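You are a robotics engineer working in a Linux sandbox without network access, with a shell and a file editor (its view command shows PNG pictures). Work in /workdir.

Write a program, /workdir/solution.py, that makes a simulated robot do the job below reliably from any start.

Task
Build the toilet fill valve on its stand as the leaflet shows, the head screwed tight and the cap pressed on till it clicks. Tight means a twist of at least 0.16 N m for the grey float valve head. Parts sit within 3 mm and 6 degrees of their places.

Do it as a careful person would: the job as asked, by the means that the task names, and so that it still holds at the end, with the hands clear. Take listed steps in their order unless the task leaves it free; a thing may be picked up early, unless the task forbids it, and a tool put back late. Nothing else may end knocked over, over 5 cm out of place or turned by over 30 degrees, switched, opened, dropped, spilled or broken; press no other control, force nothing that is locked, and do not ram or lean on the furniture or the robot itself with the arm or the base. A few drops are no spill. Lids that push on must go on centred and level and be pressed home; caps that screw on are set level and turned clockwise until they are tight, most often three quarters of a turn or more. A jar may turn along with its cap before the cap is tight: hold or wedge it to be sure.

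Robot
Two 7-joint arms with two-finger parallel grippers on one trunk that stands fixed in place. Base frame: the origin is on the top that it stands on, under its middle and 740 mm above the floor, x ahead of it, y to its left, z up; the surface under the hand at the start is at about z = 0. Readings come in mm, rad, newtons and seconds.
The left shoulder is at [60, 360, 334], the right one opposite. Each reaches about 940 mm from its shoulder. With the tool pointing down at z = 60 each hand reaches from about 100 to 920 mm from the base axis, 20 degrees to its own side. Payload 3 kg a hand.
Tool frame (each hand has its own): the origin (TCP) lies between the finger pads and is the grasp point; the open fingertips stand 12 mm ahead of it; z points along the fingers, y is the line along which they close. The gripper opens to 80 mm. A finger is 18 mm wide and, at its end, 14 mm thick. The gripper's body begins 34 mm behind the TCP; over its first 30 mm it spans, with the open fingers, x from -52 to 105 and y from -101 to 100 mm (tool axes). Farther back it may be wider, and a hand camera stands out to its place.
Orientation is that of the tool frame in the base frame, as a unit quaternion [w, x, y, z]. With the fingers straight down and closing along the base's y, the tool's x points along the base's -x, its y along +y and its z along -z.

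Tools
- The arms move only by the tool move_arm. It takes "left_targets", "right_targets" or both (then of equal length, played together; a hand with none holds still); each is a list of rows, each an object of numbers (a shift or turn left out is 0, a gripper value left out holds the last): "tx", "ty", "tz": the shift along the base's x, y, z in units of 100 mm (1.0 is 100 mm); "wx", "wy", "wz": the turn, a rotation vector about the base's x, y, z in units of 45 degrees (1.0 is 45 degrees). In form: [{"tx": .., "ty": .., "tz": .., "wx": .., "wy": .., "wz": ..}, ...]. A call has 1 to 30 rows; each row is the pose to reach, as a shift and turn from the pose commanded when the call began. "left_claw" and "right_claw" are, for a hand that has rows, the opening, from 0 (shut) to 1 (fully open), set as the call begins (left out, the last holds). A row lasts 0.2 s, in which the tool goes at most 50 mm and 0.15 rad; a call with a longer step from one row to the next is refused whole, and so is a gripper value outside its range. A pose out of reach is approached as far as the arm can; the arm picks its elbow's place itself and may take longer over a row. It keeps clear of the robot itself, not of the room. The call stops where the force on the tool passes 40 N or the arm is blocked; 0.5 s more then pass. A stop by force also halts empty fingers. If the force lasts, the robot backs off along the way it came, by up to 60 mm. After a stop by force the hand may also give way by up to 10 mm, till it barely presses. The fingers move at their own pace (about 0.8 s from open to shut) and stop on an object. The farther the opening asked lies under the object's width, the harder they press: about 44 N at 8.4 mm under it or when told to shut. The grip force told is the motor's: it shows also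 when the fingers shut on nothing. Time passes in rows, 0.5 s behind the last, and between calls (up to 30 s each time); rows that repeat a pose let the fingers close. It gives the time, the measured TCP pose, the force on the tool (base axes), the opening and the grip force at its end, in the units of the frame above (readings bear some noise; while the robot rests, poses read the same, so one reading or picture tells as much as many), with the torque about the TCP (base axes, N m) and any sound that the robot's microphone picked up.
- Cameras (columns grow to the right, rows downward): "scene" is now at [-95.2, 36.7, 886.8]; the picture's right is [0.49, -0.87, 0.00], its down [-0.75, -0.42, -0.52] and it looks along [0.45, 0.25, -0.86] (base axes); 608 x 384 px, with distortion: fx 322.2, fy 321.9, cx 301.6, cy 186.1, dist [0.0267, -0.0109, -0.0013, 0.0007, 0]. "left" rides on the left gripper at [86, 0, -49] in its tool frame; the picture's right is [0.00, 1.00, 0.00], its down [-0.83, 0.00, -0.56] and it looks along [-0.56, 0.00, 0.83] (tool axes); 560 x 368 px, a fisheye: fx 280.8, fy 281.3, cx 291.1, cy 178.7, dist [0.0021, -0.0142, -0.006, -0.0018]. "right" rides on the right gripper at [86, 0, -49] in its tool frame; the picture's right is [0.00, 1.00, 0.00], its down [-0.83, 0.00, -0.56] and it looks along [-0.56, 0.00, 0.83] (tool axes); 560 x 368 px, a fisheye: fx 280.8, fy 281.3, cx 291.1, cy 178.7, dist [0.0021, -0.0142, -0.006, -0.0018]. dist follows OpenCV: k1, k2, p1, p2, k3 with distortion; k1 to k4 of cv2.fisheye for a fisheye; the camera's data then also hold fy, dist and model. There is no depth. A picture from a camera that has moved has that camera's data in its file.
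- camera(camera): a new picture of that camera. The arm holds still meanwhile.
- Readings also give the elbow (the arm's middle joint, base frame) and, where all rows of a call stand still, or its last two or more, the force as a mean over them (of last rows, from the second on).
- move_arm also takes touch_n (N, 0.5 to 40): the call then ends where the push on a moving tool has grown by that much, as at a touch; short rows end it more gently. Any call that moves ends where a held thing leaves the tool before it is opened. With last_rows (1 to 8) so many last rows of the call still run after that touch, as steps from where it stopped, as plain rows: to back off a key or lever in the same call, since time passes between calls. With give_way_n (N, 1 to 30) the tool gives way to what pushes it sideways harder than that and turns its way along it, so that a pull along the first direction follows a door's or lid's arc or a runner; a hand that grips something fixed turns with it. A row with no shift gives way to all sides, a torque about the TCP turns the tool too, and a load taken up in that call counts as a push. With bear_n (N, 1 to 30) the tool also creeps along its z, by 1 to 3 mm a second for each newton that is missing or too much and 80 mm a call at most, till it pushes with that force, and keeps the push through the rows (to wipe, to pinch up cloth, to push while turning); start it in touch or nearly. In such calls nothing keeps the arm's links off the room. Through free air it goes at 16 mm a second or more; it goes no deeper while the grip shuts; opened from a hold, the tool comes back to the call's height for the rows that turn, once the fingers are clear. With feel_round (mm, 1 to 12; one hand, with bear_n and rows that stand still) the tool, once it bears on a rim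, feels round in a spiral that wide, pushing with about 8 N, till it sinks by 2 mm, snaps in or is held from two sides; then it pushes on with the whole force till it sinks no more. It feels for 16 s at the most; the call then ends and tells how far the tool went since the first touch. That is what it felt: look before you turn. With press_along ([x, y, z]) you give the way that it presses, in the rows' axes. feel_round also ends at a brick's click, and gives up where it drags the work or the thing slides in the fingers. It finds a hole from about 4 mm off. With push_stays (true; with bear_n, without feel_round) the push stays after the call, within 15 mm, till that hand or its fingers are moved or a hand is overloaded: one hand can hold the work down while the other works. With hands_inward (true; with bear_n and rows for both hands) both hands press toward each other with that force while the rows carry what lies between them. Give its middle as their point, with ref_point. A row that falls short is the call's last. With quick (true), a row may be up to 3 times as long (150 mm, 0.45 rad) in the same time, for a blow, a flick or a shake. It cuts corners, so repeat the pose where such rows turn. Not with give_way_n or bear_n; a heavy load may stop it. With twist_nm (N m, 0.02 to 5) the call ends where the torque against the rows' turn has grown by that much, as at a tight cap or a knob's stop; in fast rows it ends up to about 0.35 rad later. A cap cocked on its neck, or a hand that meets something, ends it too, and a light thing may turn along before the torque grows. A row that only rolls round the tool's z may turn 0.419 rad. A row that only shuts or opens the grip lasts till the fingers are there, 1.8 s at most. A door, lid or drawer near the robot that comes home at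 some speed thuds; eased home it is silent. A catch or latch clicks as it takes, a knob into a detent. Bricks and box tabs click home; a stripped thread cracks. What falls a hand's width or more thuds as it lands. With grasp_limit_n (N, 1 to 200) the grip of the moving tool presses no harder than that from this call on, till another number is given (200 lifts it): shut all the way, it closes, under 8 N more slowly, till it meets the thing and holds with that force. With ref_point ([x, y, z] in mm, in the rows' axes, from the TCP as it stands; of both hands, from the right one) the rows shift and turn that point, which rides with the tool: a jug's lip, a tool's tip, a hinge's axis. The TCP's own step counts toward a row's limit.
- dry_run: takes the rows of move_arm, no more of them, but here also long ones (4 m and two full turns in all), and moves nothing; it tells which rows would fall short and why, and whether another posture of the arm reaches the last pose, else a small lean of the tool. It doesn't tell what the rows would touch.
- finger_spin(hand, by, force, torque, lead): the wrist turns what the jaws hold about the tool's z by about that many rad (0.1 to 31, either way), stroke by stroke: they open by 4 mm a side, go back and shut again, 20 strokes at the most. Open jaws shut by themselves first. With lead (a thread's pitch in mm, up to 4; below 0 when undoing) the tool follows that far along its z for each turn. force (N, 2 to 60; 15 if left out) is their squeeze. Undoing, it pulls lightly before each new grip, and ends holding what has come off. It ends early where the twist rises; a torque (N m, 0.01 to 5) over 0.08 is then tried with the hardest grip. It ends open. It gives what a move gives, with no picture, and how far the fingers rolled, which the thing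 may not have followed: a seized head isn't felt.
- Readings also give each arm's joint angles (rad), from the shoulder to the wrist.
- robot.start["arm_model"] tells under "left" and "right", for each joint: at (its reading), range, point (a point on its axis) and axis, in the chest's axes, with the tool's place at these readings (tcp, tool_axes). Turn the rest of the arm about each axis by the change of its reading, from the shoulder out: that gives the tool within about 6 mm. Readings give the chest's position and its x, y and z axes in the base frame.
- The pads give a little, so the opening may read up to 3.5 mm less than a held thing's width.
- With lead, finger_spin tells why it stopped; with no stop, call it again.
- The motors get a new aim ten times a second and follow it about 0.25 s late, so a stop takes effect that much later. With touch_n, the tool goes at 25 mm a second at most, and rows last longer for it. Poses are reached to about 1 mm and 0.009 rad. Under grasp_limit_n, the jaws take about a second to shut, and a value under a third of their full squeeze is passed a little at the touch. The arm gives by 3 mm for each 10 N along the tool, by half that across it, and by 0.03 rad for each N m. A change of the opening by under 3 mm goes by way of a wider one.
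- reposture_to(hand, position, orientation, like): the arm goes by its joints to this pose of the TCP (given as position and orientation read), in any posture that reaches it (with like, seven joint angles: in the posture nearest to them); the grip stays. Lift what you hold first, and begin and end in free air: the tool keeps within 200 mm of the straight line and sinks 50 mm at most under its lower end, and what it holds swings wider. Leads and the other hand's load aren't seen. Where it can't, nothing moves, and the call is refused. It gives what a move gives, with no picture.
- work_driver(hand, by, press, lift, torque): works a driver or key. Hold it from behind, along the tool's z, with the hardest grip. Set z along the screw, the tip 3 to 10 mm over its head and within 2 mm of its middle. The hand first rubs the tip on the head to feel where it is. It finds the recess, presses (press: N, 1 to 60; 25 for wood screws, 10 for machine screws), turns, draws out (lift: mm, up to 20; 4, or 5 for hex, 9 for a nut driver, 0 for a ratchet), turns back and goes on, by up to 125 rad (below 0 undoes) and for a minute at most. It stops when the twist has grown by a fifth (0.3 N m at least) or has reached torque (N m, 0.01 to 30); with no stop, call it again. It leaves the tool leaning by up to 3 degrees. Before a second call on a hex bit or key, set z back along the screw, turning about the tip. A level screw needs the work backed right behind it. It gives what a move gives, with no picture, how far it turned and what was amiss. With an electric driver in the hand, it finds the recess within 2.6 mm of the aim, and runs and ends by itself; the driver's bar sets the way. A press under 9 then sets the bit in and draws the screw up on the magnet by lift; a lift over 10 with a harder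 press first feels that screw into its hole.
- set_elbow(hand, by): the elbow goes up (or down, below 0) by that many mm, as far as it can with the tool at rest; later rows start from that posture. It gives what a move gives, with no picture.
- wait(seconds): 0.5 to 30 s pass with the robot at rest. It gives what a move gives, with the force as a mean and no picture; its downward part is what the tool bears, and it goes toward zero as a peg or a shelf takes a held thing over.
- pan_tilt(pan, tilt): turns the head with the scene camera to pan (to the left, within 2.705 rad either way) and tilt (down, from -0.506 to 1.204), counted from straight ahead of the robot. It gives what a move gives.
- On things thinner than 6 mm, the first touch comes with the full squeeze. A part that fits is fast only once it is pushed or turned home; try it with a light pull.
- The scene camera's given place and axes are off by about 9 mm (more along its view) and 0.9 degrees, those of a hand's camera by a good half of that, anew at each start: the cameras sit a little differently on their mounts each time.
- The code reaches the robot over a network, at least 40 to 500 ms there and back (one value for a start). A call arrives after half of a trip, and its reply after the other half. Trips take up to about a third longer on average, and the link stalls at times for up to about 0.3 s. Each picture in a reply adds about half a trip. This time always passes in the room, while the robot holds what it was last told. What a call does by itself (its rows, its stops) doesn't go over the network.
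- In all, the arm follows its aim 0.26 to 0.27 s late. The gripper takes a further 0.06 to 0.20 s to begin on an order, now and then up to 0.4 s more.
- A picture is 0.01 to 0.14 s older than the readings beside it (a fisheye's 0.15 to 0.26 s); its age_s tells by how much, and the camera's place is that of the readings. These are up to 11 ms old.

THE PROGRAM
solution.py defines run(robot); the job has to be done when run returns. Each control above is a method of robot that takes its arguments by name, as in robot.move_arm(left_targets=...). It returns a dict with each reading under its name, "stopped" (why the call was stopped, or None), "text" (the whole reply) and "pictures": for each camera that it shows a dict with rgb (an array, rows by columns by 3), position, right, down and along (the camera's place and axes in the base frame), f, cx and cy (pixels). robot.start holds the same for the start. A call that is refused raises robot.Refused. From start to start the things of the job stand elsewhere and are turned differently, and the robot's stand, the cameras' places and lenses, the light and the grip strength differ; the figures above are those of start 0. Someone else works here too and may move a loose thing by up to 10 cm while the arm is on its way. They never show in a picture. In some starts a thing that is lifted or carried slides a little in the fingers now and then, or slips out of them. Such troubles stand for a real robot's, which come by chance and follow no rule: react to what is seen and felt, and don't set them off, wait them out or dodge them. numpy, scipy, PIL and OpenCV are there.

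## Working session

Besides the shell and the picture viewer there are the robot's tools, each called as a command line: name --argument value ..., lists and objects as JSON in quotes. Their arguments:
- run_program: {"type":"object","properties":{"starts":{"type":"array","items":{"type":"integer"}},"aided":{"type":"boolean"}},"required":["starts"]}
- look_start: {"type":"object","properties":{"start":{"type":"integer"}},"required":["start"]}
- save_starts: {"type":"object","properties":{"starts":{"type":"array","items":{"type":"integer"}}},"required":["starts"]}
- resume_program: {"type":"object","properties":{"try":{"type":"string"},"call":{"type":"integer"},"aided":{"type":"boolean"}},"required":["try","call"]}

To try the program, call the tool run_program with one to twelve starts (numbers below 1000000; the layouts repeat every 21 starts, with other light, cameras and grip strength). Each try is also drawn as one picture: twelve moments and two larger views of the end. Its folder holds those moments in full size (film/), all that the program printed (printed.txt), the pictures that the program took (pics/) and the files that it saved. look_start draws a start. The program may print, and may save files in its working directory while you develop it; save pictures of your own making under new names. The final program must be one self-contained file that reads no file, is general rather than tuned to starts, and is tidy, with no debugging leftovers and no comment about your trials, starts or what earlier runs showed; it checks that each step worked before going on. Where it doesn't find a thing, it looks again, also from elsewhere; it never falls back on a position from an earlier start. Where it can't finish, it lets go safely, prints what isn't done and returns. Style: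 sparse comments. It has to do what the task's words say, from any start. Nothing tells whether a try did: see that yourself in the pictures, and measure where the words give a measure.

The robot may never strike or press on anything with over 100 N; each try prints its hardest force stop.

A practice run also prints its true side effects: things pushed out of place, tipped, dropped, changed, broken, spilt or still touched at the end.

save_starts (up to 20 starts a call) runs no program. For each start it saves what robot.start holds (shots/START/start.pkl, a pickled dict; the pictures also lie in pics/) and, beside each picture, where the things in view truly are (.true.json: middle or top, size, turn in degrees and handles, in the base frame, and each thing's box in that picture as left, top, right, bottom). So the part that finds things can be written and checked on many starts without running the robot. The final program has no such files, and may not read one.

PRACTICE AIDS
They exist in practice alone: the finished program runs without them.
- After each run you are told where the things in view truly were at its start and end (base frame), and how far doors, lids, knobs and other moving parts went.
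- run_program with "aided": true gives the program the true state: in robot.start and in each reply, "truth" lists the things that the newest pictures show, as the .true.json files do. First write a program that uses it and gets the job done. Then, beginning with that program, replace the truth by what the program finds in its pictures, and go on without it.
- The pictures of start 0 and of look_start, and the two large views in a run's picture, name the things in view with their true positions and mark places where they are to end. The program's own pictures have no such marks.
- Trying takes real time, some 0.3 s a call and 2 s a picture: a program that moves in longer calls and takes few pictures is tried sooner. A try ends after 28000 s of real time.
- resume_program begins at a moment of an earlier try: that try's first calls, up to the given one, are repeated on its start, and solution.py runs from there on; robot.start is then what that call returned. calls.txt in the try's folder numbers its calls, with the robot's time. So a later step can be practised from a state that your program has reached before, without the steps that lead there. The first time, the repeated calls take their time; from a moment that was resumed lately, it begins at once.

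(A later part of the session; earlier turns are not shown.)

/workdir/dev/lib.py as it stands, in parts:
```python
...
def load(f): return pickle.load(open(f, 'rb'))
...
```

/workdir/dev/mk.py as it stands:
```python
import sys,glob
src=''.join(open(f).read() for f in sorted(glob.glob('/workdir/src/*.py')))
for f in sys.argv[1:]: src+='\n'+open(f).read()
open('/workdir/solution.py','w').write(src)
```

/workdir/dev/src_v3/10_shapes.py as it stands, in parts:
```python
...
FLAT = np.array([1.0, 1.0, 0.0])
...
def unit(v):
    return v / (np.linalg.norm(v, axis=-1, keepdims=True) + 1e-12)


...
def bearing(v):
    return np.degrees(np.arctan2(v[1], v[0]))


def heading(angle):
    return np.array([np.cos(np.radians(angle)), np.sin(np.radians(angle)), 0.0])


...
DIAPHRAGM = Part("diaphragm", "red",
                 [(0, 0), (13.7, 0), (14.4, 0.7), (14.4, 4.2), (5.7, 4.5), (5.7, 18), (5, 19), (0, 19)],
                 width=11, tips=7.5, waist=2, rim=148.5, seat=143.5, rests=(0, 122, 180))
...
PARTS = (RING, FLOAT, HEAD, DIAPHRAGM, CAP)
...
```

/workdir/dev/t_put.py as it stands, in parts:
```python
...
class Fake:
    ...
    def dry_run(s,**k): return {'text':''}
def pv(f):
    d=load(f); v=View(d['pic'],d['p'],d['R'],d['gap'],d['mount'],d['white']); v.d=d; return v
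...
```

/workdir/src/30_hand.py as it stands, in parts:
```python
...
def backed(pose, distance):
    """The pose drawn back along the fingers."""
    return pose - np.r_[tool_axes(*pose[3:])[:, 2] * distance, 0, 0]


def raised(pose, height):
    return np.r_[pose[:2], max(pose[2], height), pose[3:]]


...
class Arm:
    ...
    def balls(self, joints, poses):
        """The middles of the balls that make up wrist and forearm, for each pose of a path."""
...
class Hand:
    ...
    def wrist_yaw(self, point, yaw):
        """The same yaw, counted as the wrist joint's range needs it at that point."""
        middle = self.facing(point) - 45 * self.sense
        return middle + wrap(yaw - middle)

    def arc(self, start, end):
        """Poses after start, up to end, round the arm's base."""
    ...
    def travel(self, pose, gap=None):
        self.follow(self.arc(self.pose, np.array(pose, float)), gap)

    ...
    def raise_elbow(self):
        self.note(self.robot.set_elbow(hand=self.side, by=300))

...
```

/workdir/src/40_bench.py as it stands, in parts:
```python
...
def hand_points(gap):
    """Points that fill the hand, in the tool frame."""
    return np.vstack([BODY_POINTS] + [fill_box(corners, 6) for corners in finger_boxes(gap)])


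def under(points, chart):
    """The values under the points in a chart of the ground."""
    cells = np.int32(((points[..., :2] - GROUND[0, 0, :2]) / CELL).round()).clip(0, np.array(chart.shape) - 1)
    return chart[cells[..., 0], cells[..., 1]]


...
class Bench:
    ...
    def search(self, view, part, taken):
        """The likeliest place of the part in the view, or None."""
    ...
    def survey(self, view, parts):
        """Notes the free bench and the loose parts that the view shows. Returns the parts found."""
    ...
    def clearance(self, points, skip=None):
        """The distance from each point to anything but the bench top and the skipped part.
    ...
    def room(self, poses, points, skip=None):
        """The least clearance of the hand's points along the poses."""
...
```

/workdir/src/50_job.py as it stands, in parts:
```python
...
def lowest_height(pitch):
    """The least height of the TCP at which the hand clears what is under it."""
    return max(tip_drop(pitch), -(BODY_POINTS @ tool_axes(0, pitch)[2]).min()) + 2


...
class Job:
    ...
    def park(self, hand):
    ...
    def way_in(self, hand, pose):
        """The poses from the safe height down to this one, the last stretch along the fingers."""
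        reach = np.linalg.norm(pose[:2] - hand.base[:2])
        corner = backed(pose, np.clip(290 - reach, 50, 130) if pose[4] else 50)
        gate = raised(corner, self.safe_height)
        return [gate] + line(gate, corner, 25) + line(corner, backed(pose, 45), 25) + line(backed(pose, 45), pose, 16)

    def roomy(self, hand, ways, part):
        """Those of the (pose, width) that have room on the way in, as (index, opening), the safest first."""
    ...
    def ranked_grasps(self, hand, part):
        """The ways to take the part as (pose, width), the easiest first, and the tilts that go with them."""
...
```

```bash
cd /workdir/dev && cat > t_24.py <<'EOF'
from t_put import *
run='031_start24'
job=Job(Fake()); B=job.bench; B.stand=np.array([287.94,179.86,-0.09])
n=0
for k,nm in ((6,0),(8,0),(16,1),(22,2),(30,3)):
    B.mounted=list(PARTS[:nm])
    for p in PARTS[:nm]: B.loose.pop(p,None)
    B.survey(pv(f'../runs/{run}/p{k}.pkl'),PARTS[nm:])
print({p.name:B.loose[p].spot for p in B.loose})
tr=[]
with open(f'../runs/{run}/trace.pkl','rb') as f:
    while True:
        try: tr.append(pickle.load(f))
        except EOFError: break
r=[t for t in tr if t['side']=='right' and t['t']<480]
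print([(round(t['t']),t['tcp1'].round().tolist()) for t in r])
h=job.right; last=r[-1]
h.joints=last['q1']; h.tcp=last['tcp1']; h.axes=last['R1']
yaw = h.wrist_yaw(h.tcp, bearing(h.axes[:, 1]) - 90)
h.pose = np.r_[h.tcp, yaw, np.degrees(np.arctan2(h.axes[:, 2] @ heading(yaw), -h.axes[2, 2]))]
print(h.pose,h.joints)
ways,tilts=job.ranked_grasps(h,DIAPHRAGM)
for i,op in job.roomy(h,ways,DIAPHRAGM):
    pose=ways[i][0]; de=job.way_in(h,pose); beyond = pose + np.r_[7 * unit((job.left.base - pose[:3]) * FLAT), 0, 0]
    de=de+[beyond]; route=h.arc(h.pose,de[0])
    mid=h.arm.balls(h.joints,route+de)
    cl=np.minimum(B.clearance(mid),mid[...,2])-h.arm.RADII
    k=np.unravel_index(cl.argmin(),cl.shape)
    print(pose,op,'route room %.1f'%B.room(route,hand_points(op)),'arm %.1f'%cl.min(),k,len(route),len(de),mid[k], 'inside',under(mid[k],B.inside),'beside',under(mid[k],B.beside))
im=np.dstack([np.clip(B.inside*2+128,0,255),np.clip(B.beside*2,0,255),B.seen_free*255]).astype(np.uint8)[::-1,::-1]
cv2.imwrite('/workdir/pics/m.png',cv2.resize(im,None,fx=2,fy=2))
EOF
python3 t_24.py
```

```text
{'diaphragm': array([158.6, 271.2]), 'top cap': array([360. , 432.8])}
[(0, [482.0, 54.0, 407.0]), (1, [380.0, -250.0, 380.0]), (54, [380.0, -250.0, 380.0]), (56, [380.0, -250.0, 380.0]), (57, [380.0, -250.0, 380.0]), (58, [380.0, -251.0, 380.0]), (452, [288.0, 181.0, 320.0]), (456, [288.0, 178.0, 224.0]), (458, [287.0, 181.0, 274.0]), (462, [288.0, 180.0, 224.0]), (466, [288.0, 180.0, 182.0]), (470, [288.0, 180.0, 210.0]), (473, [288.0, 180.0, 300.0])]
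[288.1 179.9 299.6  58.9  -0.1] [ 0.7  0.2  0.5  2.  -0.1  1.   0.2]
[158.6 271.2  22.1 111.1  24. ] 27 route room 78.7 arm 16.2 (np.int64(20), np.int64(4)) 9 12 [ 87.4 128.9 198.3] inside -2.5 beside 161.37596
[158.6 271.2  22.1 171.1  24. ] 27 route room 73.7 arm 20.7 (np.int64(27), np.int64(3)) 17 12 [220.7 172.8 214.6] inside -124.468994 beside 229.469
[158.6 271.2  22.1 186.1  24. ] 27 route room 86.2 arm 22.8 (np.int64(29), np.int64(3)) 19 12 [228.8 193.8 221.3] inside -132.5 beside 250.0
[158.6 271.2  22.1  81.1  24. ] 27 route room 86.4 arm 32.6 (np.int64(17), np.int64(4)) 6 12 [111.5  87.8 163.1] inside -36.453495 beside 184.42252
[158.6 271.2  22.1 201.1  24. ] 27 route room 87.1 arm 31.3 (np.int64(31), np.int64(3)) 21 12 [231.1 215.3 227.6] inside -133.4845 beside 270.0
[158.6 271.2  22.1  66.1  24. ] 27 route room 83.3 arm 35.4 (np.int64(17), np.int64(0)) 6 12 [131.2 225.6 145.5] inside -35.453495 beside 175.0
[158.6 271.2  22.1 216.1  24. ] 27 route room 87.5 arm 44.4 (np.int64(33), np.int64(3)) 23 12 [227.4 235.6 233.3] inside -134.92249 beside 272.5
[158.6 271.2  22.5 126.1  33. ] 27 route room 51.1 arm 1.9 (np.int64(18), np.int64(0)) 11 12 [216.4 192.  173.4] inside -120.0 beside 249.96124
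[158.6 271.2  22.1 231.1  24. ] 27 route room 93.6 arm 60.2 (np.int64(35), np.int64(3)) 25 12 [218.1 253.3 238.3] inside -128.36823 beside 262.5
[158.6 271.2  21.1 126.1  12. ] 27 route room 88.3 arm 33.5 (np.int64(21), np.int64(4)) 10 12 [101.4 151.  217.8] inside -12.492249 beside 161.7752
[158.6 271.2  22.1 246.1  24. ] 27 route room 99.0 arm 76.6 (np.int64(37), np.int64(3)) 27 12 [204.1 266.7 242.4] inside -120.34497 beside 252.95349
[158.6 271.2  21.1 111.1  12. ] 27 route room 84.9 arm 26.3 (np.int64(19), np.int64(4)) 8 12 [ 96.9 142.  210.5] inside -7.9922495 beside 161.80621
[158.6 271.2  22.1  21.1  24. ] 27 route room 71.6 arm 3.8 (np.int64(18), np.int64(4)) 7 12 [ 78.7 127.9 194. ] inside 8.99225 beside 154.91473
[158.6 271.2  21.1 171.1  12. ] 27 route room 95.4 arm 38.2 (np.int64(27), np.int64(3)) 17 12 [200.3 176.6 220.9] inside -103.4845 beside 238.40698
[158.6 271.2  22.1 261.1  24. ] 27 route room 99.3 arm 77.8 (np.int64(40), np.int64(0)) 30 12 [167.1 325.4 145.5] inside -133.86047 beside 226.7752
[158.6 271.2  22.5  81.1  33. ] 27 route room 78.9 arm 37.8 (np.int64(17), np.int64(4)) 6 12 [128.1  65.  131.5] inside -56.437992 beside 157.44577
[158.6 271.2  21.1  96.1  12. ] 27 route room 92.8 arm 23.2 (np.int64(17), np.int64(4)) 6 12 [ 94.4 134.5 204.2] inside -7.5 beside 164.33722
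[158.6 271.2  22.1   6.1  24. ] 27 route room 76.4 arm -16.5 (np.int64(20), np.int64(4)) 9 12 [ 57.  149.2 200.1] inside 33.976746 beside 125.40697
[158.6 271.2  21.1 186.1  12. ] 27 route room 101.8 arm 39.7 (np.int64(29), np.int64(3)) 19 12 [203.2 187.8 225.2] inside -105.0 beside 247.91473
[158.6 271.2  22.1 276.1  24. ] 27 route room 99.5 arm 76.7 (np.int64(43), np.int64(5)) 32 12 [105.9 208.5 289.3] inside -7.5 beside 152.95349
[158.6 271.2  22.5 216.1  33. ] 27 route room 83.0 arm 41.9 (np.int64(33), np.int64(3)) 23 12 [248.8 255.6 227.9] inside -161.36047 beside 295.49225
[158.6 271.2  21.1  81.1  12. ] 27 route room 93.0 arm 21.0 (np.int64(17), np.int64(4)) 6 12 [ 93.3 129.8 200.1] inside -7.0 beside 165.36047
[158.6 271.2  22.1  -8.9  24. ] 27 route room 79.5 arm -22.0 (np.int64(21), np.int64(4)) 11 12 [ 32.9 173.7 200.1] inside 40.0 beside 91.914734
[158.6 271.2  21.1 201.1  12. ] 27 route room 97.1 arm 43.5 (np.int64(31), np.int64(3)) 21 12 [203.9 199.1 229.3] inside -107.5 beside 254.43024
[158.6 271.2  22.5 231.1  33. ] 27 route room 90.3 arm 65.4 (np.int64(36), np.int64(3)) 26 12 [234.7 279.7 233.9] inside -151.79071 beside 285.41473
[158.6 271.2  21.1  66.1  12. ] 27 route room 94.1 arm 20.5 (np.int64(17), np.int64(4)) 6 12 [ 91.8 128.9 198.9] inside -7.0 beside 165.36047
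[158.6 271.2  21.1 216.1  12. ] 27 route room 93.8 arm 49.2 (np.int64(33), np.int64(3)) 23 12 [202.3 209.5 233. ] inside -105.0 beside 249.96124
[158.6 271.2  22.5 246.1  33. ] 27 route room 96.6 arm 75.8 (np.int64(38), np.int64(0)) 28 12 [188.4 338.4 135.7] inside -155.88371 beside 249.23645
[158.6 271.2  19.5 141.1   0. ] 27 route room 89.1 arm 23.3 (np.int64(23), np.int64(4)) 12 12 [ 94.2 172.7 226.5] inside 2.5 beside 149.84497
[158.6 271.2  21.1 231.1  12. ] 27 route room 97.2 arm 51.2 (np.int64(36), np.int64(4)) 25 12 [115.4 212.9 248.2] inside -17.99225 beside 161.969
[158.6 271.2  22.5 261.1  33. ] 27 route room 100.6 arm 75.8 (np.int64(40), np.int64(0)) 30 12 [170.  343.8 135.7] inside -151.30621 beside 233.2132
[158.6 271.2  19.5 126.1   0. ] 27 route room 86.8 arm 21.0 (np.int64(21), np.int64(4)) 10 12 [ 92.7 173.7 226.5] inside 5.0 beside 147.34497
[158.6 271.2  19.5 156.1   0. ] 27 route room 100.5 arm 23.3 (np.int64(25), np.int64(4)) 14 12 [ 95.8 171.9 226.5] inside 2.5 beside 149.84497
[158.6 271.2  21.1 246.1  12. ] 27 route room 98.4 arm 47.0 (np.int64(38), np.int64(4)) 27 12 [109.9 216.1 248.1] inside -13.484499 beside 156.47675
[158.6 271.2  22.5   6.1  33. ] 27 route room 59.9 arm -48.3 (np.int64(20), np.int64(4)) 9 12 [ 30.5 146.4 181. ] inside 59.92249 beside 105.00001
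[158.6 271.2  22.5 276.1  33. ] 27 route room 101.2 arm 75.8 (np.int64(42), np.int64(0)) 32 12 [150.8 344.3 135.7] inside -145.33722 beside 213.2132
[158.6 271.2  19.5 111.1   0. ] 27 route room 96.3 arm 18.8 (np.int64(19), np.int64(4)) 8 12 [ 91.2 174.6 226.5] inside 7.5 beside 144.35272
[158.6 271.2  21.1  21.1  12. ] 27 route room 85.1 arm 3.1 (np.int64(17), np.int64(4)) 6 12 [ 75.9 148.6 207.6] inside 15.984499 beside 140.86047
[158.6 271.2  19.5 171.1   0. ] 27 route room 101.8 arm 27.9 (np.int64(28), np.int64(4)) 17 12 [ 97.4 171.  226.5] inside -2.5 beside 152.83722
[158.6 271.2  21.1 261.1  12. ] 27 route room 97.7 arm 42.4 (np.int64(40), np.int64(4)) 29 12 [103.5 216.4 246.9] inside -8.99225 beside 148.4845
[158.6 271.2  22.5  -8.9  33. ] 27 route room 63.4 arm -30.3 (np.int64(21), np.int64(4)) 11 12 [  6.7 177.8 181.2] inside 40.453495 beside 68.97674
[158.6 271.2  19.5  96.1   0. ] 27 route room 95.8 arm 18.8 (np.int64(17), np.int64(4)) 6 12 [ 89.7 175.5 226.5] inside 7.5 beside 144.35272
[158.6 271.2  21.1   6.1  12. ] 27 route room 97.4 arm -1.8 (np.int64(19), np.int64(4)) 8 12 [ 69.1 160.4 212.3] inside 23.484499 beside 129.33722
[158.6 271.2  19.5 186.1   0. ] 27 route room 103.3 arm 30.2 (np.int64(30), np.int64(4)) 19 12 [ 99.  170.1 226.5] inside -5.0 beside 155.33722
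[158.6 271.2  21.1 276.1  12. ] 27 route room 97.5 arm 35.5 (np.int64(43), np.int64(4)) 32 12 [ 97.1 213.7 244.6] inside -2.5 beside 144.469
[158.6 271.2  19.5  81.1   0. ] 27 route room 95.2 arm 16.5 (np.int64(17), np.int64(4)) 6 12 [ 88.2 176.4 226.5] inside 10.0 beside 141.36047
[158.6 271.2  21.1  -8.9  12. ] 27 route room 99.0 arm -8.9 (np.int64(21), np.int64(4)) 10 12 [ 63.7 173.6 217.3] inside 33.484497 beside 117.34497
[158.6 271.2  19.5 201.1   0. ] 27 route room 104.3 arm 30.2 (np.int64(32), np.int64(4)) 21 12 [100.6 169.3 226.5] inside -5.0 beside 155.33722
[158.6 271.2  20.6 126.1  -8. ] 27 route room 92.4 arm 12.3 (np.int64(21), np.int64(4)) 10 12 [ 81.2 194.1 233. ] inside 17.5 beside 130.41473
[158.6 271.2  19.5  66.1   0. ] 27 route room 95.3 arm 16.5 (np.int64(17), np.int64(4)) 6 12 [ 86.8 177.4 226.5] inside 10.0 beside 141.36047
[158.6 271.2  21.1 -23.9  12. ] 27 route room 82.6 arm 3.7 (np.int64(22), np.int64(4)) 12 12 [ 48.  193.6 217.9] inside 20.0 beside 98.40698
[158.6 271.2  20.6 156.1  -8. ] 27 route room 87.9 arm 11.7 (np.int64(25), np.int64(4)) 14 12 [ 82.1 177.4 226.1] inside 15.0 beside 136.36047
[158.6 271.2  19.5 216.1   0. ] 27 route room 100.7 arm 33.0 (np.int64(34), np.int64(4)) 23 12 [102.2 168.5 226.5] inside -7.9922495 beside 158.32947
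[158.6 271.2  20.6 111.1  -8. ] 27 route room 98.6 arm 18.1 (np.int64(18), np.int64(4)) 8 12 [ 87.5 196.3 235.9] inside 12.5 beside 137.42249
[158.6 271.2  19.5  51.1   0. ] 27 route room 93.1 arm 14.2 (np.int64(17), np.int64(4)) 6 12 [ 85.4 178.3 226.5] inside 12.5 beside 138.86047
[158.6 271.2  20.6 171.1  -8. ] 27 route room 103.2 arm 14.8 (np.int64(28), np.int64(4)) 17 12 [ 84.8 168.4 222.5] inside 10.0 beside 140.82947
[158.6 271.2  19.5 231.1   0. ] 27 route room 100.2 arm 35.2 (np.int64(36), np.int64(4)) 25 12 [103.8 167.8 226.5] inside -10.4922495 beside 160.82947
[158.6 271.2  20.6  96.1  -8. ] 27 route room 98.0 arm 21.4 (np.int64(16), np.int64(4)) 6 12 [ 90.1 201.4 238.4] inside 10.0 beside 138.93799
[158.6 271.2  19.5  36.1   0. ] 27 route room 93.1 arm 14.2 (np.int64(17), np.int64(4)) 6 12 [ 84.  179.3 226.5] inside 12.5 beside 138.36823
[158.6 271.2  20.6 186.1  -8. ] 27 route room 104.1 arm 17.9 (np.int64(30), np.int64(4)) 19 12 [ 88.8 159.7 218.9] inside 5.0 beside 147.30621
[158.6 271.2  19.5 246.1   0. ] 27 route room 98.0 arm 35.2 (np.int64(38), np.int64(4)) 27 12 [105.4 167.1 226.5] inside -10.4922495 beside 160.82947
[158.6 271.2  20.6  81.1  -8. ] 27 route room 96.9 arm 24.5 (np.int64(16), np.int64(4)) 6 12 [ 93.1 204.6 240.3] inside 7.5 beside 140.94574
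[158.6 271.2  19.5  21.1   0. ] 27 route room 95.2 arm 11.9 (np.int64(17), np.int64(4)) 6 12 [ 82.6 180.4 226.5] inside 15.0 beside 135.86823
[158.6 271.2  20.6 201.1  -8. ] 27 route room 105.1 arm 23.4 (np.int64(32), np.int64(4)) 21 12 [ 93.7 151.6 215.6] inside -2.5 beside 151.79071
[158.6 271.2  21.5 141.1 -16. ] 27 route room 89.3 arm 13.4 (np.int64(22), np.int64(4)) 12 12 [ 69.4 197.3 230.3] inside 15.0 beside 119.922485
[158.6 271.2  19.5 261.1   0. ] 27 route room 96.5 arm 37.5 (np.int64(40), np.int64(4)) 29 12 [107.  166.4 226.5] inside -12.9922495 beside 163.32947
[158.6 271.2  21.5 126.1 -16. ] 27 route room 101.7 arm 31.8 (np.int64(20), np.int64(4)) 10 12 [ 71.8 212.  235.9] inside -2.5 beside 119.468994
[158.6 271.2  20.6  66.1  -8. ] 27 route room 96.3 arm 27.3 (np.int64(16), np.int64(4)) 6 12 [ 96.1 206.  241.6] inside 5.0 beside 143.44574
[158.6 271.2  19.5   6.1   0. ] 27 route room 95.0 arm 9.1 (np.int64(19), np.int64(4)) 8 12 [ 81.1 181.5 226.5] inside 17.99225 beside 132.87598
[158.6 271.2  21.5 156.1 -16. ] 27 route room 79.5 arm -0.5 (np.int64(26), np.int64(4)) 15 12 [ 65.7 185.6 224.4] inside 27.5 beside 117.38373
[158.6 271.2  20.6 216.1  -8. ] 27 route room 104.8 arm 29.0 (np.int64(34), np.int64(4)) 23 12 [ 99.2 144.8 212.7] inside -10.0 beside 162.29071
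[158.6 271.2  19.5 276.1   0. ] 27 route room 95.5 arm 38.0 (np.int64(43), np.int64(4)) 32 12 [108.6 165.7 226.5] inside -13.484499 beside 163.82172
[158.6 271.2  21.5 111.1 -16. ] 27 route room 100.9 arm 45.4 (np.int64(18), np.int64(4)) 8 12 [ 77.5 224.2 241.1] inside -15.0 beside 122.5
[158.6 271.2  20.6  51.1  -8. ] 27 route room 95.8 arm 29.9 (np.int64(16), np.int64(4)) 6 12 [ 98.7 205.4 242.2] inside 2.5 beside 145.94574
[158.6 271.2  19.5  -8.9   0. ] 27 route room 95.6 arm 9.1 (np.int64(21), np.int64(4)) 10 12 [ 79.6 182.7 226.5] inside 17.99225 beside 132.87598
[158.6 271.2  21.5 171.1 -16. ] 27 route room 101.8 arm -0.7 (np.int64(28), np.int64(4)) 17 12 [ 70.8 168.7 218.2] inside 25.0 beside 125.82947
[158.6 271.2  20.6 231.1  -8. ] 27 route room 101.2 arm 33.6 (np.int64(36), np.int64(4)) 25 12 [104.6 139.6 210.5] inside -15.984499 beside 169.29071
[158.6 271.2  21.5  96.1 -16. ] 27 route room 100.1 arm 54.2 (np.int64(16), np.int64(4)) 6 12 [ 85.6 232.9 245.6] inside -22.5 beside 130.0
[158.6 271.2  20.6  36.1  -8. ] 27 route room 94.2 arm 27.5 (np.int64(17), np.int64(4)) 6 12 [ 95.8 207.3 241.9] inside 5.0 beside 142.95349
[158.6 271.2  19.5 -23.9   0. ] 27 route room 96.5 arm 6.4 (np.int64(23), np.int64(4)) 12 12 [ 78.1 183.8 226.5] inside 20.984499 beside 129.88373
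[158.6 271.2  21.5 186.1 -16. ] 27 route room 105.1 arm 8.1 (np.int64(30), np.int64(4)) 19 12 [ 79.3 152.5 212. ] inside 12.5 beside 141.82947
[158.6 271.2  20.6 246.1  -8. ] 27 route room 96.4 arm 38.6 (np.int64(38), np.int64(4)) 27 12 [109.6 136.2 209.2] inside -21.968998 beside 176.29073
[158.6 271.2  21.5  81.1 -16. ] 27 route room 98.7 arm 60.3 (np.int64(16), np.int64(4)) 6 12 [ 94.9 237.8 249.1] inside -27.5 beside 140.0
[158.6 271.2  20.6  21.1  -8. ] 27 route room 93.3 arm 27.0 (np.int64(17), np.int64(4)) 6 12 [ 96.2 203.6 240.8] inside 5.0 beside 143.93799
[158.6 271.2  21.5 201.1 -16. ] 27 route room 105.8 arm 19.3 (np.int64(32), np.int64(4)) 21 12 [ 90.4 137.7 205.7] inside -2.5 beside 158.84497
[158.6 271.2  22.1 141.1 -24. ] 27 route room 91.1 arm 30.6 (np.int64(23), np.int64(4)) 13 12 [ 50.9 214.1 227.3] inside -5.0 beside 96.476746
[158.6 271.2  20.6 261.1  -8. ] 27 route room 96.0 arm 41.8 (np.int64(39), np.int64(3)) 29 12 [191.3 163.6 215.4] inside -98.93799 beside 224.88373
[158.6 271.2  22.1 126.1 -24. ] 27 route room 103.4 arm 44.0 (np.int64(21), np.int64(5)) 11 12 [ 70.9 186.6 282.5] inside 25.0 beside 121.89148
[158.6 271.2  21.5  66.1 -16. ] 27 route room 97.5 arm 65.0 (np.int64(16), np.int64(4)) 6 12 [104.2 238.8 251.7] inside -31.476746 beside 150.0
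[158.6 271.2  20.6   6.1  -8. ] 27 route room 93.0 arm 26.2 (np.int64(19), np.int64(4)) 8 12 [ 95.1 198.9 239. ] inside 5.0 beside 144.43024
[158.6 271.2  21.5 216.1 -16. ] 27 route room 103.4 arm 30.5 (np.int64(34), np.int64(4)) 23 12 [102.8 125.2 199.7] inside -17.5 beside 176.34497
[158.6 271.2  20.6 276.1  -8. ] 27 route room 94.5 arm 37.2 (np.int64(42), np.int64(3)) 32 12 [196.2 162.5 213.9] inside -101.43799 beside 224.39148
[158.6 271.2  22.1 111.1 -24. ] 27 route room 102.1 arm 59.9 (np.int64(19), np.int64(5)) 9 12 [ 79.8 201.8 287.5] inside 10.0 beside 128.93799
[158.6 271.2  21.5  51.1 -16. ] 27 route room 95.5 arm 63.2 (np.int64(16), np.int64(4)) 6 12 [112.3 236.1 253.1] inside -28.968998 beside 157.5
[158.6 271.2  20.6  -8.9  -8. ] 27 route room 93.5 arm 22.8 (np.int64(21), np.int64(4)) 10 12 [ 92.8 193.4 236.3] inside 7.5 beside 143.40698
[158.6 271.2  22.1 171.1 -24. ] 27 route room 88.1 arm -17.3 (np.int64(28), np.int64(4)) 17 12 [ 54.8 171.  212.5] inside 40.453495 beside 111.35273
[158.6 271.2  21.5 231.1 -16. ] 27 route room 102.4 arm 41.4 (np.int64(36), np.int64(4)) 25 12 [114.8 115.5 194.1] inside -31.968998 beside 192.3372
[158.6 271.2  22.1  96.1 -24. ] 27 route room 100.8 arm 73.4 (np.int64(17), np.int64(5)) 7 12 [ 92.7 212.5 292.3] inside -2.5 beside 139.469
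[158.6 271.2  21.5  36.1 -16. ] 27 route room 91.7 arm 58.6 (np.int64(16), np.int64(3)) 6 12 [195.6 218.9 237.1] inside -99.468994 beside 240.49225
[158.6 271.2  20.6 -23.9  -8. ] 27 route room 94.5 arm 19.1 (np.int64(23), np.int64(4)) 12 12 [ 89.2 187.5 232.9] inside 10.0 beside 141.89148
[158.6 271.2  22.1 186.1 -24. ] 27 route room 100.3 arm -4.8 (np.int64(30), np.int64(4)) 19 12 [ 68.5 148.1 205.1] inside 23.484499 beside 134.88371
[158.6 271.2  21.5 246.1 -16. ] 27 route room 93.4 arm 40.3 (np.int64(37), np.int64(3)) 27 12 [190.7 151.4 209.2] inside -98.40698 beside 215.37598
[158.6 271.2  22.1  81.1 -24. ] 27 route room 100.4 arm 77.8 (np.int64(16), np.int64(0)) 6 12 [167.1 325.4 145.5] inside -133.86047 beside 226.7752
[158.6 271.2  21.5  21.1 -16. ] 27 route room 91.6 arm 52.2 (np.int64(16), np.int64(3)) 6 12 [196.8 206.  233.4] inside -100.0 beside 245.94574
[158.6 271.2  22.1 201.1 -24. ] 27 route room 106.0 arm 15.9 (np.int64(32), np.int64(4)) 21 12 [ 87.3 128.1 197.5] inside -2.5 beside 162.88373
[158.6 271.2  22.4 141.1 -32. ] 27 route room 98.0 arm 20.0 (np.int64(24), np.int64(4)) 13 12 [ 25.5 235.9 220. ] inside -20.984499 beside 70.0
[158.6 271.2  21.5 261.1 -16. ] 27 route room 91.8 arm 31.5 (np.int64(39), np.int64(3)) 29 12 [199.8 144.6 202.8] inside -109.88373 beside 205.90698
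[158.6 271.2  22.4 126.1 -32. ] 27 route room 103.7 arm 32.9 (np.int64(22), np.int64(4)) 11 12 [ 33.  263.9 228.2] inside -51.437992 beside 79.96124
[158.6 271.2  22.1  66.1 -24. ] 27 route room 98.6 arm 77.8 (np.int64(16), np.int64(0)) 6 12 [180.9 321.4 145.5] inside -139.40697 beside 238.78296
[158.6 271.2  21.5   6.1 -16. ] 27 route room 91.1 arm 48.7 (np.int64(18), np.int64(3)) 8 12 [194.4 192.3 229.1] inside -97.5 beside 245.90698
[158.6 271.2  22.1 216.1 -24. ] 27 route room 89.8 arm 33.7 (np.int64(32), np.int64(0)) 23 12 [109.3 235.2 159.2] inside -27.461246 beside 155.0
[158.6 271.2  21.5 276.1 -16. ] 27 route room 93.6 arm 25.4 (np.int64(42), np.int64(3)) 32 12 [206.1 140.2 198.1] inside -115.868225 beside 199.92249
[158.6 271.2  22.4 111.1 -32. ] 27 route room 104.1 arm 53.6 (np.int64(20), np.int64(4)) 9 12 [ 48.2 286.8 236.5] inside -76.89149 beside 99.39148
[158.6 271.2  22.1  51.1 -24. ] 27 route room 95.3 arm 68.8 (np.int64(16), np.int64(3)) 6 12 [206.1 254.3 241.3] inside -116.36047 beside 250.49225
[158.6 271.2  21.5  -8.9 -16. ] 27 route room 91.6 arm 45.1 (np.int64(21), np.int64(4)) 10 12 [110.9 206.2 245.8] inside -12.5 beside 158.44574
[158.6 271.2  22.4 171.1 -32. ] 27 route room 76.1 arm -22.5 (np.int64(27), np.int64(4)) 17 12 [ 42.4 169.7 204.6] inside 42.5 beside 101.39148
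[158.6 271.2  22.1 231.1 -24. ] 27 route room 94.3 arm 31.7 (np.int64(36), np.int64(0)) 25 12 [119.  233.1 145.5] inside -31.499996 beside 165.0
[158.6 271.2  22.4  96.1 -32. ] 27 route room 102.8 arm 71.9 (np.int64(19), np.int64(6)) 8 12 [ 86.4 187.  321.9] inside 12.492249 beside 139.39148
[158.6 271.2  22.1  36.1 -24. ] 27 route room 87.5 arm 54.6 (np.int64(16), np.int64(3)) 6 12 [214.3 237.8 237.5] inside -122.914734 beside 260.0
[158.6 271.2  21.5 -23.9 -16. ] 27 route room 92.4 arm 36.1 (np.int64(24), np.int64(4)) 13 12 [103.3 195.6 240.7] inside -5.0 beside 152.91473
[158.6 271.2  22.4 186.1 -32. ] 27 route room 80.3 arm -19.7 (np.int64(25), np.int64(4)) 19 12 [ 33.  138.2 238.6] inside 54.92249 beside 114.476746
[158.6 271.2  22.1 246.1 -24. ] 27 route room 90.6 arm 32.9 (np.int64(37), np.int64(3)) 27 12 [199.  147.7 205.7] inside -109.39148 beside 208.40698
[158.6 271.2  22.4  81.1 -32. ] 27 route room 101.1 arm 76.0 (np.int64(16), np.int64(0)) 6 12 [169.7 341.9 136.9] inside -149.31396 beside 232.72095
[158.6 271.2  22.1  21.1 -24. ] 27 route room 87.1 arm 43.4 (np.int64(17), np.int64(3)) 7 12 [216.9 218.7 232.9] inside -121.476746 beside 263.4845
[158.6 271.2  22.5 141.1 -40. ] 27 route room 99.8 arm -3.4 (np.int64(25), np.int64(4)) 14 12 [  4.7 252.7 207.7] inside -29.961246 beside 50.0
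[158.6 271.2  22.4 201.1 -32. ] 27 route room 94.8 arm 8.1 (np.int64(32), np.int64(4)) 21 12 [ 81.5 121.7 189.9] inside 2.5 beside 161.91473
[158.6 271.2  22.1 261.1 -24. ] 27 route room 86.4 arm 16.8 (np.int64(40), np.int64(3)) 30 12 [216.  138.  194.1] inside -126.36047 beside 195.45349
[158.6 271.2  22.5 126.1 -40. ] 27 route room 98.1 arm 16.9 (np.int64(23), np.int64(4)) 12 12 [ 14.1 287.4 216. ] inside -64.93799 beside 68.922485
[158.6 271.2  22.4  66.1 -32. ] 27 route room 99.0 arm 76.0 (np.int64(16), np.int64(0)) 6 12 [187.6 336.6 136.9] inside -155.88371 beside 249.23645
[158.6 271.2  22.1   6.1 -24. ] 27 route room 89.2 arm 37.0 (np.int64(19), np.int64(3)) 9 12 [213.3 198.8 228. ] inside -115.0 beside 258.44574
[158.6 271.2  22.4 216.1 -32. ] 27 route room 79.2 arm 18.1 (np.int64(33), np.int64(0)) 23 12 [100.8 229.  136.9] inside -20.492249 beside 145.0
[158.6 271.2  22.5 111.1 -40. ] 27 route room 105.5 arm 49.6 (np.int64(21), np.int64(4)) 10 12 [ 34.1 315.9 225.3] inside -98.368225 beside 101.44573
[158.6 271.2  22.4  51.1 -32. ] 27 route room 95.1 arm 71.9 (np.int64(16), np.int64(3)) 6 12 [222.5 278.4 238. ] inside -140.32172 beside 272.4225
[158.6 271.2  22.1  -8.9 -24. ] 27 route room 89.4 arm 29.7 (np.int64(19), np.int64(0)) 11 12 [224.9 260.8 172.9] inside -137.34497 beside 271.47675
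[158.6 271.2  22.4 231.1 -32. ] 27 route room 82.4 arm 9.6 (np.int64(37), np.int64(1)) 26 12 [ 90.2 197.5 183.6] inside 10.0 beside 139.92249
[158.6 271.2  22.5  96.1 -40. ] 27 route room 103.7 arm 38.7 (np.int64(19), np.int64(7)) 8 12 [ 76.7 148.3 273. ] inside 13.484499 beside 142.85272
[158.6 271.2  22.4  36.1 -32. ] 27 route room 83.5 arm 51.2 (np.int64(16), np.int64(3)) 6 12 [234.9 256.3 233.5] inside -146.85272 beside 280.9845
[158.6 271.2  22.1 -23.9 -24. ] 27 route room 90.6 arm 21.0 (np.int64(21), np.int64(0)) 13 12 [220.  244.  172.9] inside -129.39148 beside 265.0
[158.6 271.2  22.4 246.1 -32. ] 27 route room 88.1 arm 24.5 (np.int64(39), np.int64(0)) 28 12 [124.5 210.4 136.9] inside -27.5 beside 172.46124
[158.6 271.2  22.3 141.1 -47. ] 27 route room 93.2 arm -24.0 (np.int64(26), np.int64(4)) 14 13 [-13.6 266.7 192.5] inside -32.953495 beside 35.453495
[158.6 271.2  22.5  81.1 -40. ] 27 route room 101.6 arm 61.9 (np.int64(15), np.int64(6)) 7 12 [ 83.6 206.  286.8] inside 7.5 beside 130.94574
[158.6 271.2  22.4  21.1 -32. ] 27 route room 81.0 arm 34.2 (np.int64(18), np.int64(3)) 8 12 [239.  231.2 228.7] inside -146.43799 beside 285.0
[158.6 271.2  22.5 201.1 -40. ] 27 route room 77.9 arm -6.2 (np.int64(28), np.int64(4)) 22 12 [ 47.5 100.8 219.5] inside 31.476746 beside 153.40697
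[158.6 271.2  22.4 261.1 -32. ] 27 route room 81.2 arm 7.4 (np.int64(40), np.int64(3)) 30 12 [228.9 151.4 199.4] inside -138.40698 beside 207.5
[158.6 271.2  22.3 126.1 -47. ] 27 route room 94.0 arm 9.0 (np.int64(23), np.int64(4)) 12 13 [  2.9 302.2 200.5] inside -68.49223 beside 68.49223
[158.6 271.2  22.5  66.1 -40. ] 27 route room 99.1 arm 68.9 (np.int64(17), np.int64(6)) 6 12 [103.  210.6 276. ] inside -5.0 beside 149.96124
[158.6 271.2  22.5 216.1 -40. ] 27 route room 70.3 arm -7.8 (np.int64(30), np.int64(2)) 24 12 [  5.4 159.4 248.5] inside 58.42249 beside 79.961235
[158.6 271.2  22.3 111.1 -47. ] 27 route room 106.2 arm -74.7 (np.int64(19), np.int64(7)) 11 13 [-84.9 118.5 232.8] inside 118.83722 beside 105.0
[158.6 271.2  22.5  51.1 -40. ] 27 route room 94.8 arm 70.9 (np.int64(17), np.int64(0)) 6 12 [207.9 343.4 125.9] inside -171.93025 beside 270.22095
[158.6 271.2  22.5 231.1 -40. ] 27 route room 70.3 arm -6.1 (np.int64(37), np.int64(1)) 26 12 [ 76.8 180.8 168. ] inside 20.0 beside 130.86823
[158.6 271.2  22.3  96.1 -47. ] 27 route room 104.6 arm 34.5 (np.int64(18), np.int64(6)) 9 13 [ 54.9 199.1 232.2] inside 12.5 beside 104.43024
[158.6 271.2  21.9 141.1 -53. ] 27 route room 86.4 arm -36.5 (np.int64(26), np.int64(4)) 14 13 [-29.1 277.7 175.8] inside -27.999996 beside 28.968998
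[158.6 271.2  22.5  36.1 -40. ] 27 route room 79.6 arm 49.3 (np.int64(17), np.int64(3)) 7 12 [256.3 274.1 225.1] inside -172.79846 beside 306.93024
[158.6 271.2  22.4 -23.9 -32. ] 27 route room 81.0 arm -1.8 (np.int64(20), np.int64(0)) 13 12 [245.9 232.5 175.1] inside -151.93024 beside 287.5
[158.6 271.2  22.5 246.1 -40. ] 27 route room 74.0 arm 13.0 (np.int64(39), np.int64(0)) 28 12 [118.3 196.5 125.9] inside -20.0 beside 167.42249
[158.6 271.2  21.9 126.1 -53. ] 27 route room 90.7 arm -50.4 (np.int64(20), np.int64(7)) 13 13 [-18.9 133.1 230.6] inside 91.37598 beside 94.922485
[158.6 271.2  22.3  81.1 -47. ] 27 route room 101.7 arm 51.6 (np.int64(19), np.int64(0)) 8 13 [169.1 331.9 114.5] inside -141.34497 beside 230.75195
[158.6 271.2  21.9 111.1 -53. ] 27 route room 106.4 arm -9.4 (np.int64(17), np.int64(7)) 11 13 [ 26.8 146.7 265.3] inside 62.42249 beside 103.49225
[158.6 271.2  22.3  66.1 -47. ] 27 route room 98.4 arm 32.8 (np.int64(6), np.int64(0)) 7 13 [307.7 245.7 222.5] inside -168.4845 beside 308.86047
[158.6 271.2  21.9  96.1 -53. ] 27 route room 104.5 arm -177.6 (np.int64(17), np.int64(4)) 10 13 [ 731.9 -226.4  143.5] inside 183.99232 beside 372.4225
[158.6 271.2  22.3  51.1 -47. ] 27 route room 94.2 arm 55.4 (np.int64(14), np.int64(0)) 7 13 [252.3 318.1 110.4] inside -188.35269 beside 310.29846
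[158.6 271.2  21.9  81.1 -53. ] 27 route room 102.1 arm 27.3 (np.int64(21), np.int64(0)) 9 13 [173.3 317.2  94. ] inside -130.89922 beside 230.29846
[158.6 271.2  22.3  36.1 -47. ] 27 route room 76.4 arm 49.6 (np.int64(19), np.int64(3)) 8 13 [275.2 288.5 213.8] inside -192.7597 beside 326.89148
[158.6 271.2  21.9  66.1 -53. ] 27 route room 99.2 arm -196.2 (np.int64(9), np.int64(0)) 8 13 [ 711.9 -535.3   72.5] inside 183.99232 beside 372.4225
[158.6 271.2  23.1 141.1 -58. ] 27 route room 80.9 arm -34.0 (np.int64(26), np.int64(4)) 15 13 [-35.4 281.4 161.7] inside -28.484497 beside 31.968998
[158.6 271.2  21.9  51.1 -53. ] 27 route room 93.5 arm 30.2 (np.int64(15), np.int64(0)) 8 13 [298.5 291.2  96.3] inside -176.47675 beside 349.88373
[158.6 271.2  23.1 126.1 -58. ] 27 route room 87.2 arm -38.5 (np.int64(22), np.int64(4)) 13 13 [-57.3 279.2 166.7] inside -20.0 beside 27.5
[158.6 271.2  21.9  36.1 -53. ] 27 route room 73.6 arm 42.6 (np.int64(15), np.int64(0)) 9 13 [340.5 291.5 111.3] inside -133.4845 beside 362.7597
[158.6 271.2  23.1 111.1 -58. ] 27 route room 106.4 arm -52.3 (np.int64(19), np.int64(0)) 12 13 [206.2 249.    2.7] inside -115.37598 beside 250.0
[158.6 271.2  23.1  96.1 -58. ] 27 route room 104.7 arm -259.6 (np.int64(17), np.int64(0)) 10 13 [-329.5 -233.3 -161. ] inside 147.00006 beside 152.5
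[158.6 271.2  23.1  81.1 -58. ] 27 route room 102.3 arm -11.7 (np.int64(7), np.int64(0)) 9 13 [ 136.2 -112.5  207.6] inside -21.0 beside 21.47675
[158.6 271.2  23.1  66.1 -58. ] 27 route room 98.6 arm -143.7 (np.int64(9), np.int64(4)) 9 13 [-602.2 -536.6  143.5] inside 147.00006 beside 152.5
[158.6 271.2  23.1  51.1 -58. ] 27 route room 92.8 arm -60.7 (np.int64(9), np.int64(4)) 9 13 [586.  105.3 222.6] inside 92.39923 beside 328.3528
[158.6 271.2  23.1  36.1 -58. ] 27 route room 71.4 arm 14.7 (np.int64(18), np.int64(3)) 9 13 [307.1 244.1 207.6] inside -168.4845 beside 308.86047
[158.6 271.2  22.1 126.1  24. ] 21 route room 67.8 arm 24.5 (np.int64(19), np.int64(0)) 11 12 [198.2 217.  172.9] inside -101.476746 beside 243.4845
[158.6 271.2  22.1  96.1  24. ] 21 route room 90.1 arm 11.9 (np.int64(18), np.int64(4)) 7 12 [ 87.2 106.6 177. ] inside -7.5 beside 174.94577
[158.6 271.2  22.5 171.1  33. ] 21 route room 58.9 arm 6.3 (np.int64(27), np.int64(3)) 17 12 [238.3 172.6 208.3] inside -141.969 beside 227.5
[158.6 271.2  21.1 156.1  12. ] 21 route room 89.4 arm 38.9 (np.int64(24), np.int64(3)) 14 12 [195.7 166.1 216.5] inside -100.94574 beside 226.89148
[158.6 271.2  22.5 201.1  33. ] 21 route room 80.2 arm 22.0 (np.int64(31), np.int64(3)) 21 12 [254.2 228.1 221.5] inside -160.94574 beside 282.5
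[158.6 271.2  22.5  66.1  33. ] 21 route room 73.7 arm 21.7 (np.int64(17), np.int64(0)) 6 12 [123.7 208.6 135.7] inside -25.0 beside 170.45349
[158.6 271.2  22.1 -23.9  24. ] 21 route room 80.0 arm -8.3 (np.int64(23), np.int64(6)) 13 12 [-15.6 128.6 310.7] inside 94.88373 beside 100.90698
[158.6 271.2  22.5  21.1  33. ] 21 route room 62.4 arm -8.5 (np.int64(19), np.int64(4)) 8 12 [ 67.8 119.  180.7] inside 16.47675 beside 151.46902
[158.6 271.2  20.6 141.1  -8. ] 21 route room 88.6 arm 10.0 (np.int64(23), np.int64(4)) 12 12 [ 80.9 186.2 229.7] inside 18.484499 beside 132.38373
[158.6 271.2  22.1 156.1 -24. ] 21 route room 80.0 arm 2.3 (np.int64(25), np.int64(4)) 15 12 [ 52.2 190.4 220. ] inside 22.5 beside 103.89923
[158.6 271.2  22.1 276.1 -24. ] 21 route room 89.2 arm 12.8 (np.int64(42), np.int64(3)) 32 12 [221.3 124.7 180.9] inside -136.32172 beside 181.47675
[158.6 271.2  22.5 171.1 -40. ] 21 route room 65.9 arm -26.6 (np.int64(28), np.int64(4)) 18 12 [ 23.7 173.5 193.5] inside 41.968994 beside 83.94573
[158.6 271.2  22.5 186.1 -40. ] 21 route room 65.4 arm -43.7 (np.int64(26), np.int64(4)) 20 12 [ 13.4 136.3 224.8] inside 74.89923 beside 102.414734
[158.6 271.2  22.4  -8.9 -32. ] 21 route room 86.6 arm 13.2 (np.int64(18), np.int64(0)) 11 12 [252.9 256.4 175.1] inside -164.35272 beside 298.4845
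[158.6 271.2  22.5  21.1 -40. ] 21 route room 75.1 arm 25.5 (np.int64(18), np.int64(3)) 8 12 [262.3 243.  220.1] inside -171.39923 beside 297.5
[158.6 271.2  22.5 261.1 -40. ] 21 route room 66.3 arm 11.3 (np.int64(40), np.int64(3)) 30 12 [223.8 148.  199. ] inside -134.39148 beside 203.4845
[158.6 271.2  22.3  21.1 -47. ] 21 route room 70.2 arm 19.2 (np.int64(20), np.int64(3)) 9 13 [282.8 252.4 208.9] inside -192.5 beside 311.438
[158.6 271.2  21.9  21.1 -53. ] 21 route room 66.0 arm 16.2 (np.int64(21), np.int64(3)) 10 13 [300.  259.5 196.5] inside -175.0 beside 322.38373
[158.6 271.2  23.1  21.1 -58. ] 21 route room 62.6 arm 16.9 (np.int64(21), np.int64(3)) 10 13 [313.9 264.7 185.7] inside -160.0 beside 330.33722
```

```bash
cd /workdir && cat > dev/x_keep.py <<'EOF'
def run(robot):
    job = Job(robot); L, R = job.left, job.right
    out = open('keep.txt', 'w', buffering=1)
    def probe(hand, ang, off, pitch, z=None):
        z = lowest_height(pitch) + 2 if z is None else z
        yaw = ang + off + (180 if pitch >= 0 and hand is R else 0)
        rs = np.arange(190, 69, -5)
        poses = [np.r_[(L.base + heading(ang) * r)[:2], z, hand.wrist_yaw(L.base + heading(ang) * 130, yaw), pitch] for r in rs]
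        gate = raised(backed(poses[0], 60), 200)
        mid = (gate + hand.pose) / 2
        rows = hand.rows([hand.pose + [0, 0, 1, 0, 0], mid, gate, backed(poses[0], 60)] + poses)
        try: t = robot.dry_run(**{hand.side + '_targets': rows})['text']
        except robot.Refused as e: t = 'REFUSED ' + str(e)
        print(repr((hand.side, ang, off, pitch, round(float(z), 1), t)), file=out)
    job.park(R)
    L.travel([370, 350, 300, 0, -25]); L.raise_elbow()
    for ang in (-80, -42, -8, 25):
        for off in (0, -30, 30):
            for pitch in (-32, -47, -58):
                probe(L, ang, off, pitch)
    job.park(L)
    R.travel([288, 180, 320, 90, 0])
    for ang in (-90, -65, -42, -8, 25):
        for off in (-45, -20, 0, 20):
            for pitch in (0, 24, 33, 45):
                probe(R, ang, off, pitch)
        for off in (0, 30):
            for pitch in (-32, -47, -58):
                probe(R, ang, off, pitch)
EOF
python3 dev/mk.py dev/dbg.py dev/x_keep.py
```

```text
(no output)
```

run_program --starts '[3]' --aided true

```text
start 3: the program ran to its end; ended at 26 s after 155 calls; force stops 0; side effects: none; picture: runs/032_start3/film.png
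truly, at the start (base frame, mm): yellow lock ring middle [219.0, 321.0, 7.0], turned -74.0 degrees; black float middle [383.0, 217.0, 22.0], turned -101.0 degrees; red diaphragm middle [158.0, 271.0, 10.0], turned -90.0 degrees; grey float valve head middle [401.0, 330.0, 19.0], turned -106.0 degrees; teal top cap middle [360.0, 433.0, 14.0], turned -111.0 degrees; fill valve leaflet middle [568.0, 282.0, 133.0], turned -87.0 degrees; mixer lever middle [249.0, -137.0, 128.0], turned -35.0 degrees; chrome dome middle [268.0, -110.0, 100.0], turned -35.0 degrees; mixer leaflet middle [547.0, -240.0, 133.0], turned -90.0 degrees
truly, at the end (base frame, mm): yellow lock ring middle [219.0, 321.0, 7.0], turned -74.0 degrees; black float middle [383.0, 217.0, 22.0], turned -101.0 degrees; red diaphragm middle [158.0, 271.0, 10.0], turned -90.0 degrees; grey float valve head middle [401.0, 330.0, 19.0], turned -106.0 degrees; teal top cap middle [360.0, 433.0, 14.0], turned -111.0 degrees; mixer lever middle [249.0, -137.0, 128.0], turned -35.0 degrees; chrome dome middle [268.0, -110.0, 100.0], turned -35.0 degrees; fill valve leaflet middle [568.0, 282.0, 133.0], turned -87.0 degrees
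```

```bash
cd /workdir; sed -n '1p;40p;75p' runs/032_start3/keep.txt | cut -c1-900
```

```text
('left', -80, 0, -32, 18.9, "left hand would fall short: row 12, 13, 14, 15, 16, 17, 18, 19, 20, 21, 22, 23, 24, 25, 26, 27, 28, 29 (row 12: the arm would meet the robot's body; short by 4.0 mm and 0.0 rad; no clear posture reaches the last pose from here)")
('right', -90, -45, 45, 39.4, "right hand would fall short: row 3, 4, 5, 6, 7, 8, 9, 10, 11, 12, 13, 14, 15, 16, 17, 18, 19, 20, 21, 22, 23, 24, 25, 26, 27, 28, 29 (row 3: the arm would meet the robot's body; short by 53.0 mm and 0.209 rad; no clear posture reaches the last pose from here)")
('right', -65, 0, -32, 18.9, 'right hand would fall short: row 2, 3, 4, 5, 6, 7, 8, 9, 10, 11, 12, 13, 14, 15, 16, 17, 18, 19, 20, 21, 22, 23, 24, 25, 26, 27, 28, 29 (row 2: the arm would meet the other arm; short by 5.0 mm and 0.122 rad; no clear posture reaches the last pose from here)')
```

```bash
cd /workdir && python3 - <<'EOF'
import re,collections
T=collections.OrderedDict()
for l in open('runs/032_start3/keep.txt'):
    side,ang,off,pitch,z,t=eval(l)
    m=re.search(r'\(row (\d+): ([^;]*);',t)
    if not m: s='ok' if 'REFUSED' not in t else 'REF'
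    else:
        k=int(m.group(1)); why=m.group(2)
        s=('%d'%(190-5*(k-5)+5) if k>5 else 'r%d'%k)+('B' if 'body' in why else 'O' if 'other arm' in why else 'J' if 'joint' in why else '?'+why[:20])
    T.setdefault((side,ang,off),[]).append('%d:%s'%(pitch,s))
for k,v in T.items(): print(k,*v)
EOF
```

```text
('left', -80, 0) -32:160B -47:130B -58:105B
('left', -80, -30) -32:150B -47:r4B -58:r3B
('left', -80, 30) -32:150B -47:130B -58:120B
('left', -42, 0) -32:155B -47:130B -58:110B
('left', -42, -30) -32:155B -47:135B -58:120B
('left', -42, 30) -32:155B -47:130B -58:125B
('left', -8, 0) -32:155B -47:130B -58:110B
('left', -8, -30) -32:155B -47:135B -58:125B
('left', -8, 30) -32:155B -47:135B -58:125B
('left', 25, 0) -32:155B -47:130B -58:110B
('left', 25, -30) -32:150B -47:130B -58:125B
('left', 25, 30) -32:155B -47:130B -58:120B
('right', -90, -45) 0:r2O 24:165B 33:r3B 45:r3B
('right', -90, -20) 0:160B 24:r4B 33:r4B 45:r3B
('right', -90, 0) 0:155B 24:130B 33:r5B 45:r5B -32:r2O -47:r2O -58:r2O
('right', -90, 20) 0:r3O 24:135B 33:125B 45:125B
('right', -90, 30) -32:r2O -47:r2O -58:r2O
('right', -65, -45) 0:r3O 24:140B 33:140B 45:150B
('right', -65, -20) 0:r3O 24:135B 33:130B 45:125B
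('right', -65, 0) 0:r3O 24:135B 33:125B 45:110O -32:r2O -47:r2O -58:r2O
('right', -65, 20) 0:r3O 24:135B 33:130B 45:130B
('right', -65, 30) -32:160B -47:135B -58:130B
('right', -42, -45) 0:r3O 24:145B 33:140B 45:150B
('right', -42, -20) 0:r3O 24:140B 33:130B 45:130B
('right', -42, 0) 0:r3O 24:135B 33:125B 45:110O -32:160B -47:135B -58:115B
('right', -42, 20) 0:r3O 24:140B 33:130B 45:130B
('right', -42, 30) -32:160B -47:135B -58:130B
('right', -8, -45) 0:r3O 24:145B 33:140B 45:150B
('right', -8, -20) 0:r4O 24:135B 33:125B 45:130B
('right', -8, 0) 0:r4O 24:135O 33:120B 45:110B -32:160B -47:135B -58:115B
('right', -8, 20) 0:r4O 24:140O 33:125B 45:r3?the arm is stretched
('right', -8, 30) -32:r3?the arm is stretched -47:r3?the arm is stretched -58:r3?the arm is stretched
('right', 25, -45) 0:r2O 24:r3?the arm is stretched 33:r3?the arm is stretched 45:r3?the arm is stretched
('right', 25, -20) 0:r3O 24:r3?the arm is stretched 33:r3?the arm is stretched 45:r3?the arm is stretched
('right', 25, 0) 0:r3O 24:r3?the arm is stretched 33:r3?the arm is stretched 45:r3?the arm is stretched -32:r3?the arm is stretched -47:r2?the arm is stretched -58:r2?the arm is stretched
('right', 25, 20) 0:r3O 24:r3?the arm is stretched 33:r3?the arm is stretched 45:r3?the arm is stretched
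('right', 25, 30) -32:r3?the arm is stretched -47:r2?the arm is stretched -58:r2?the arm is stretched
```

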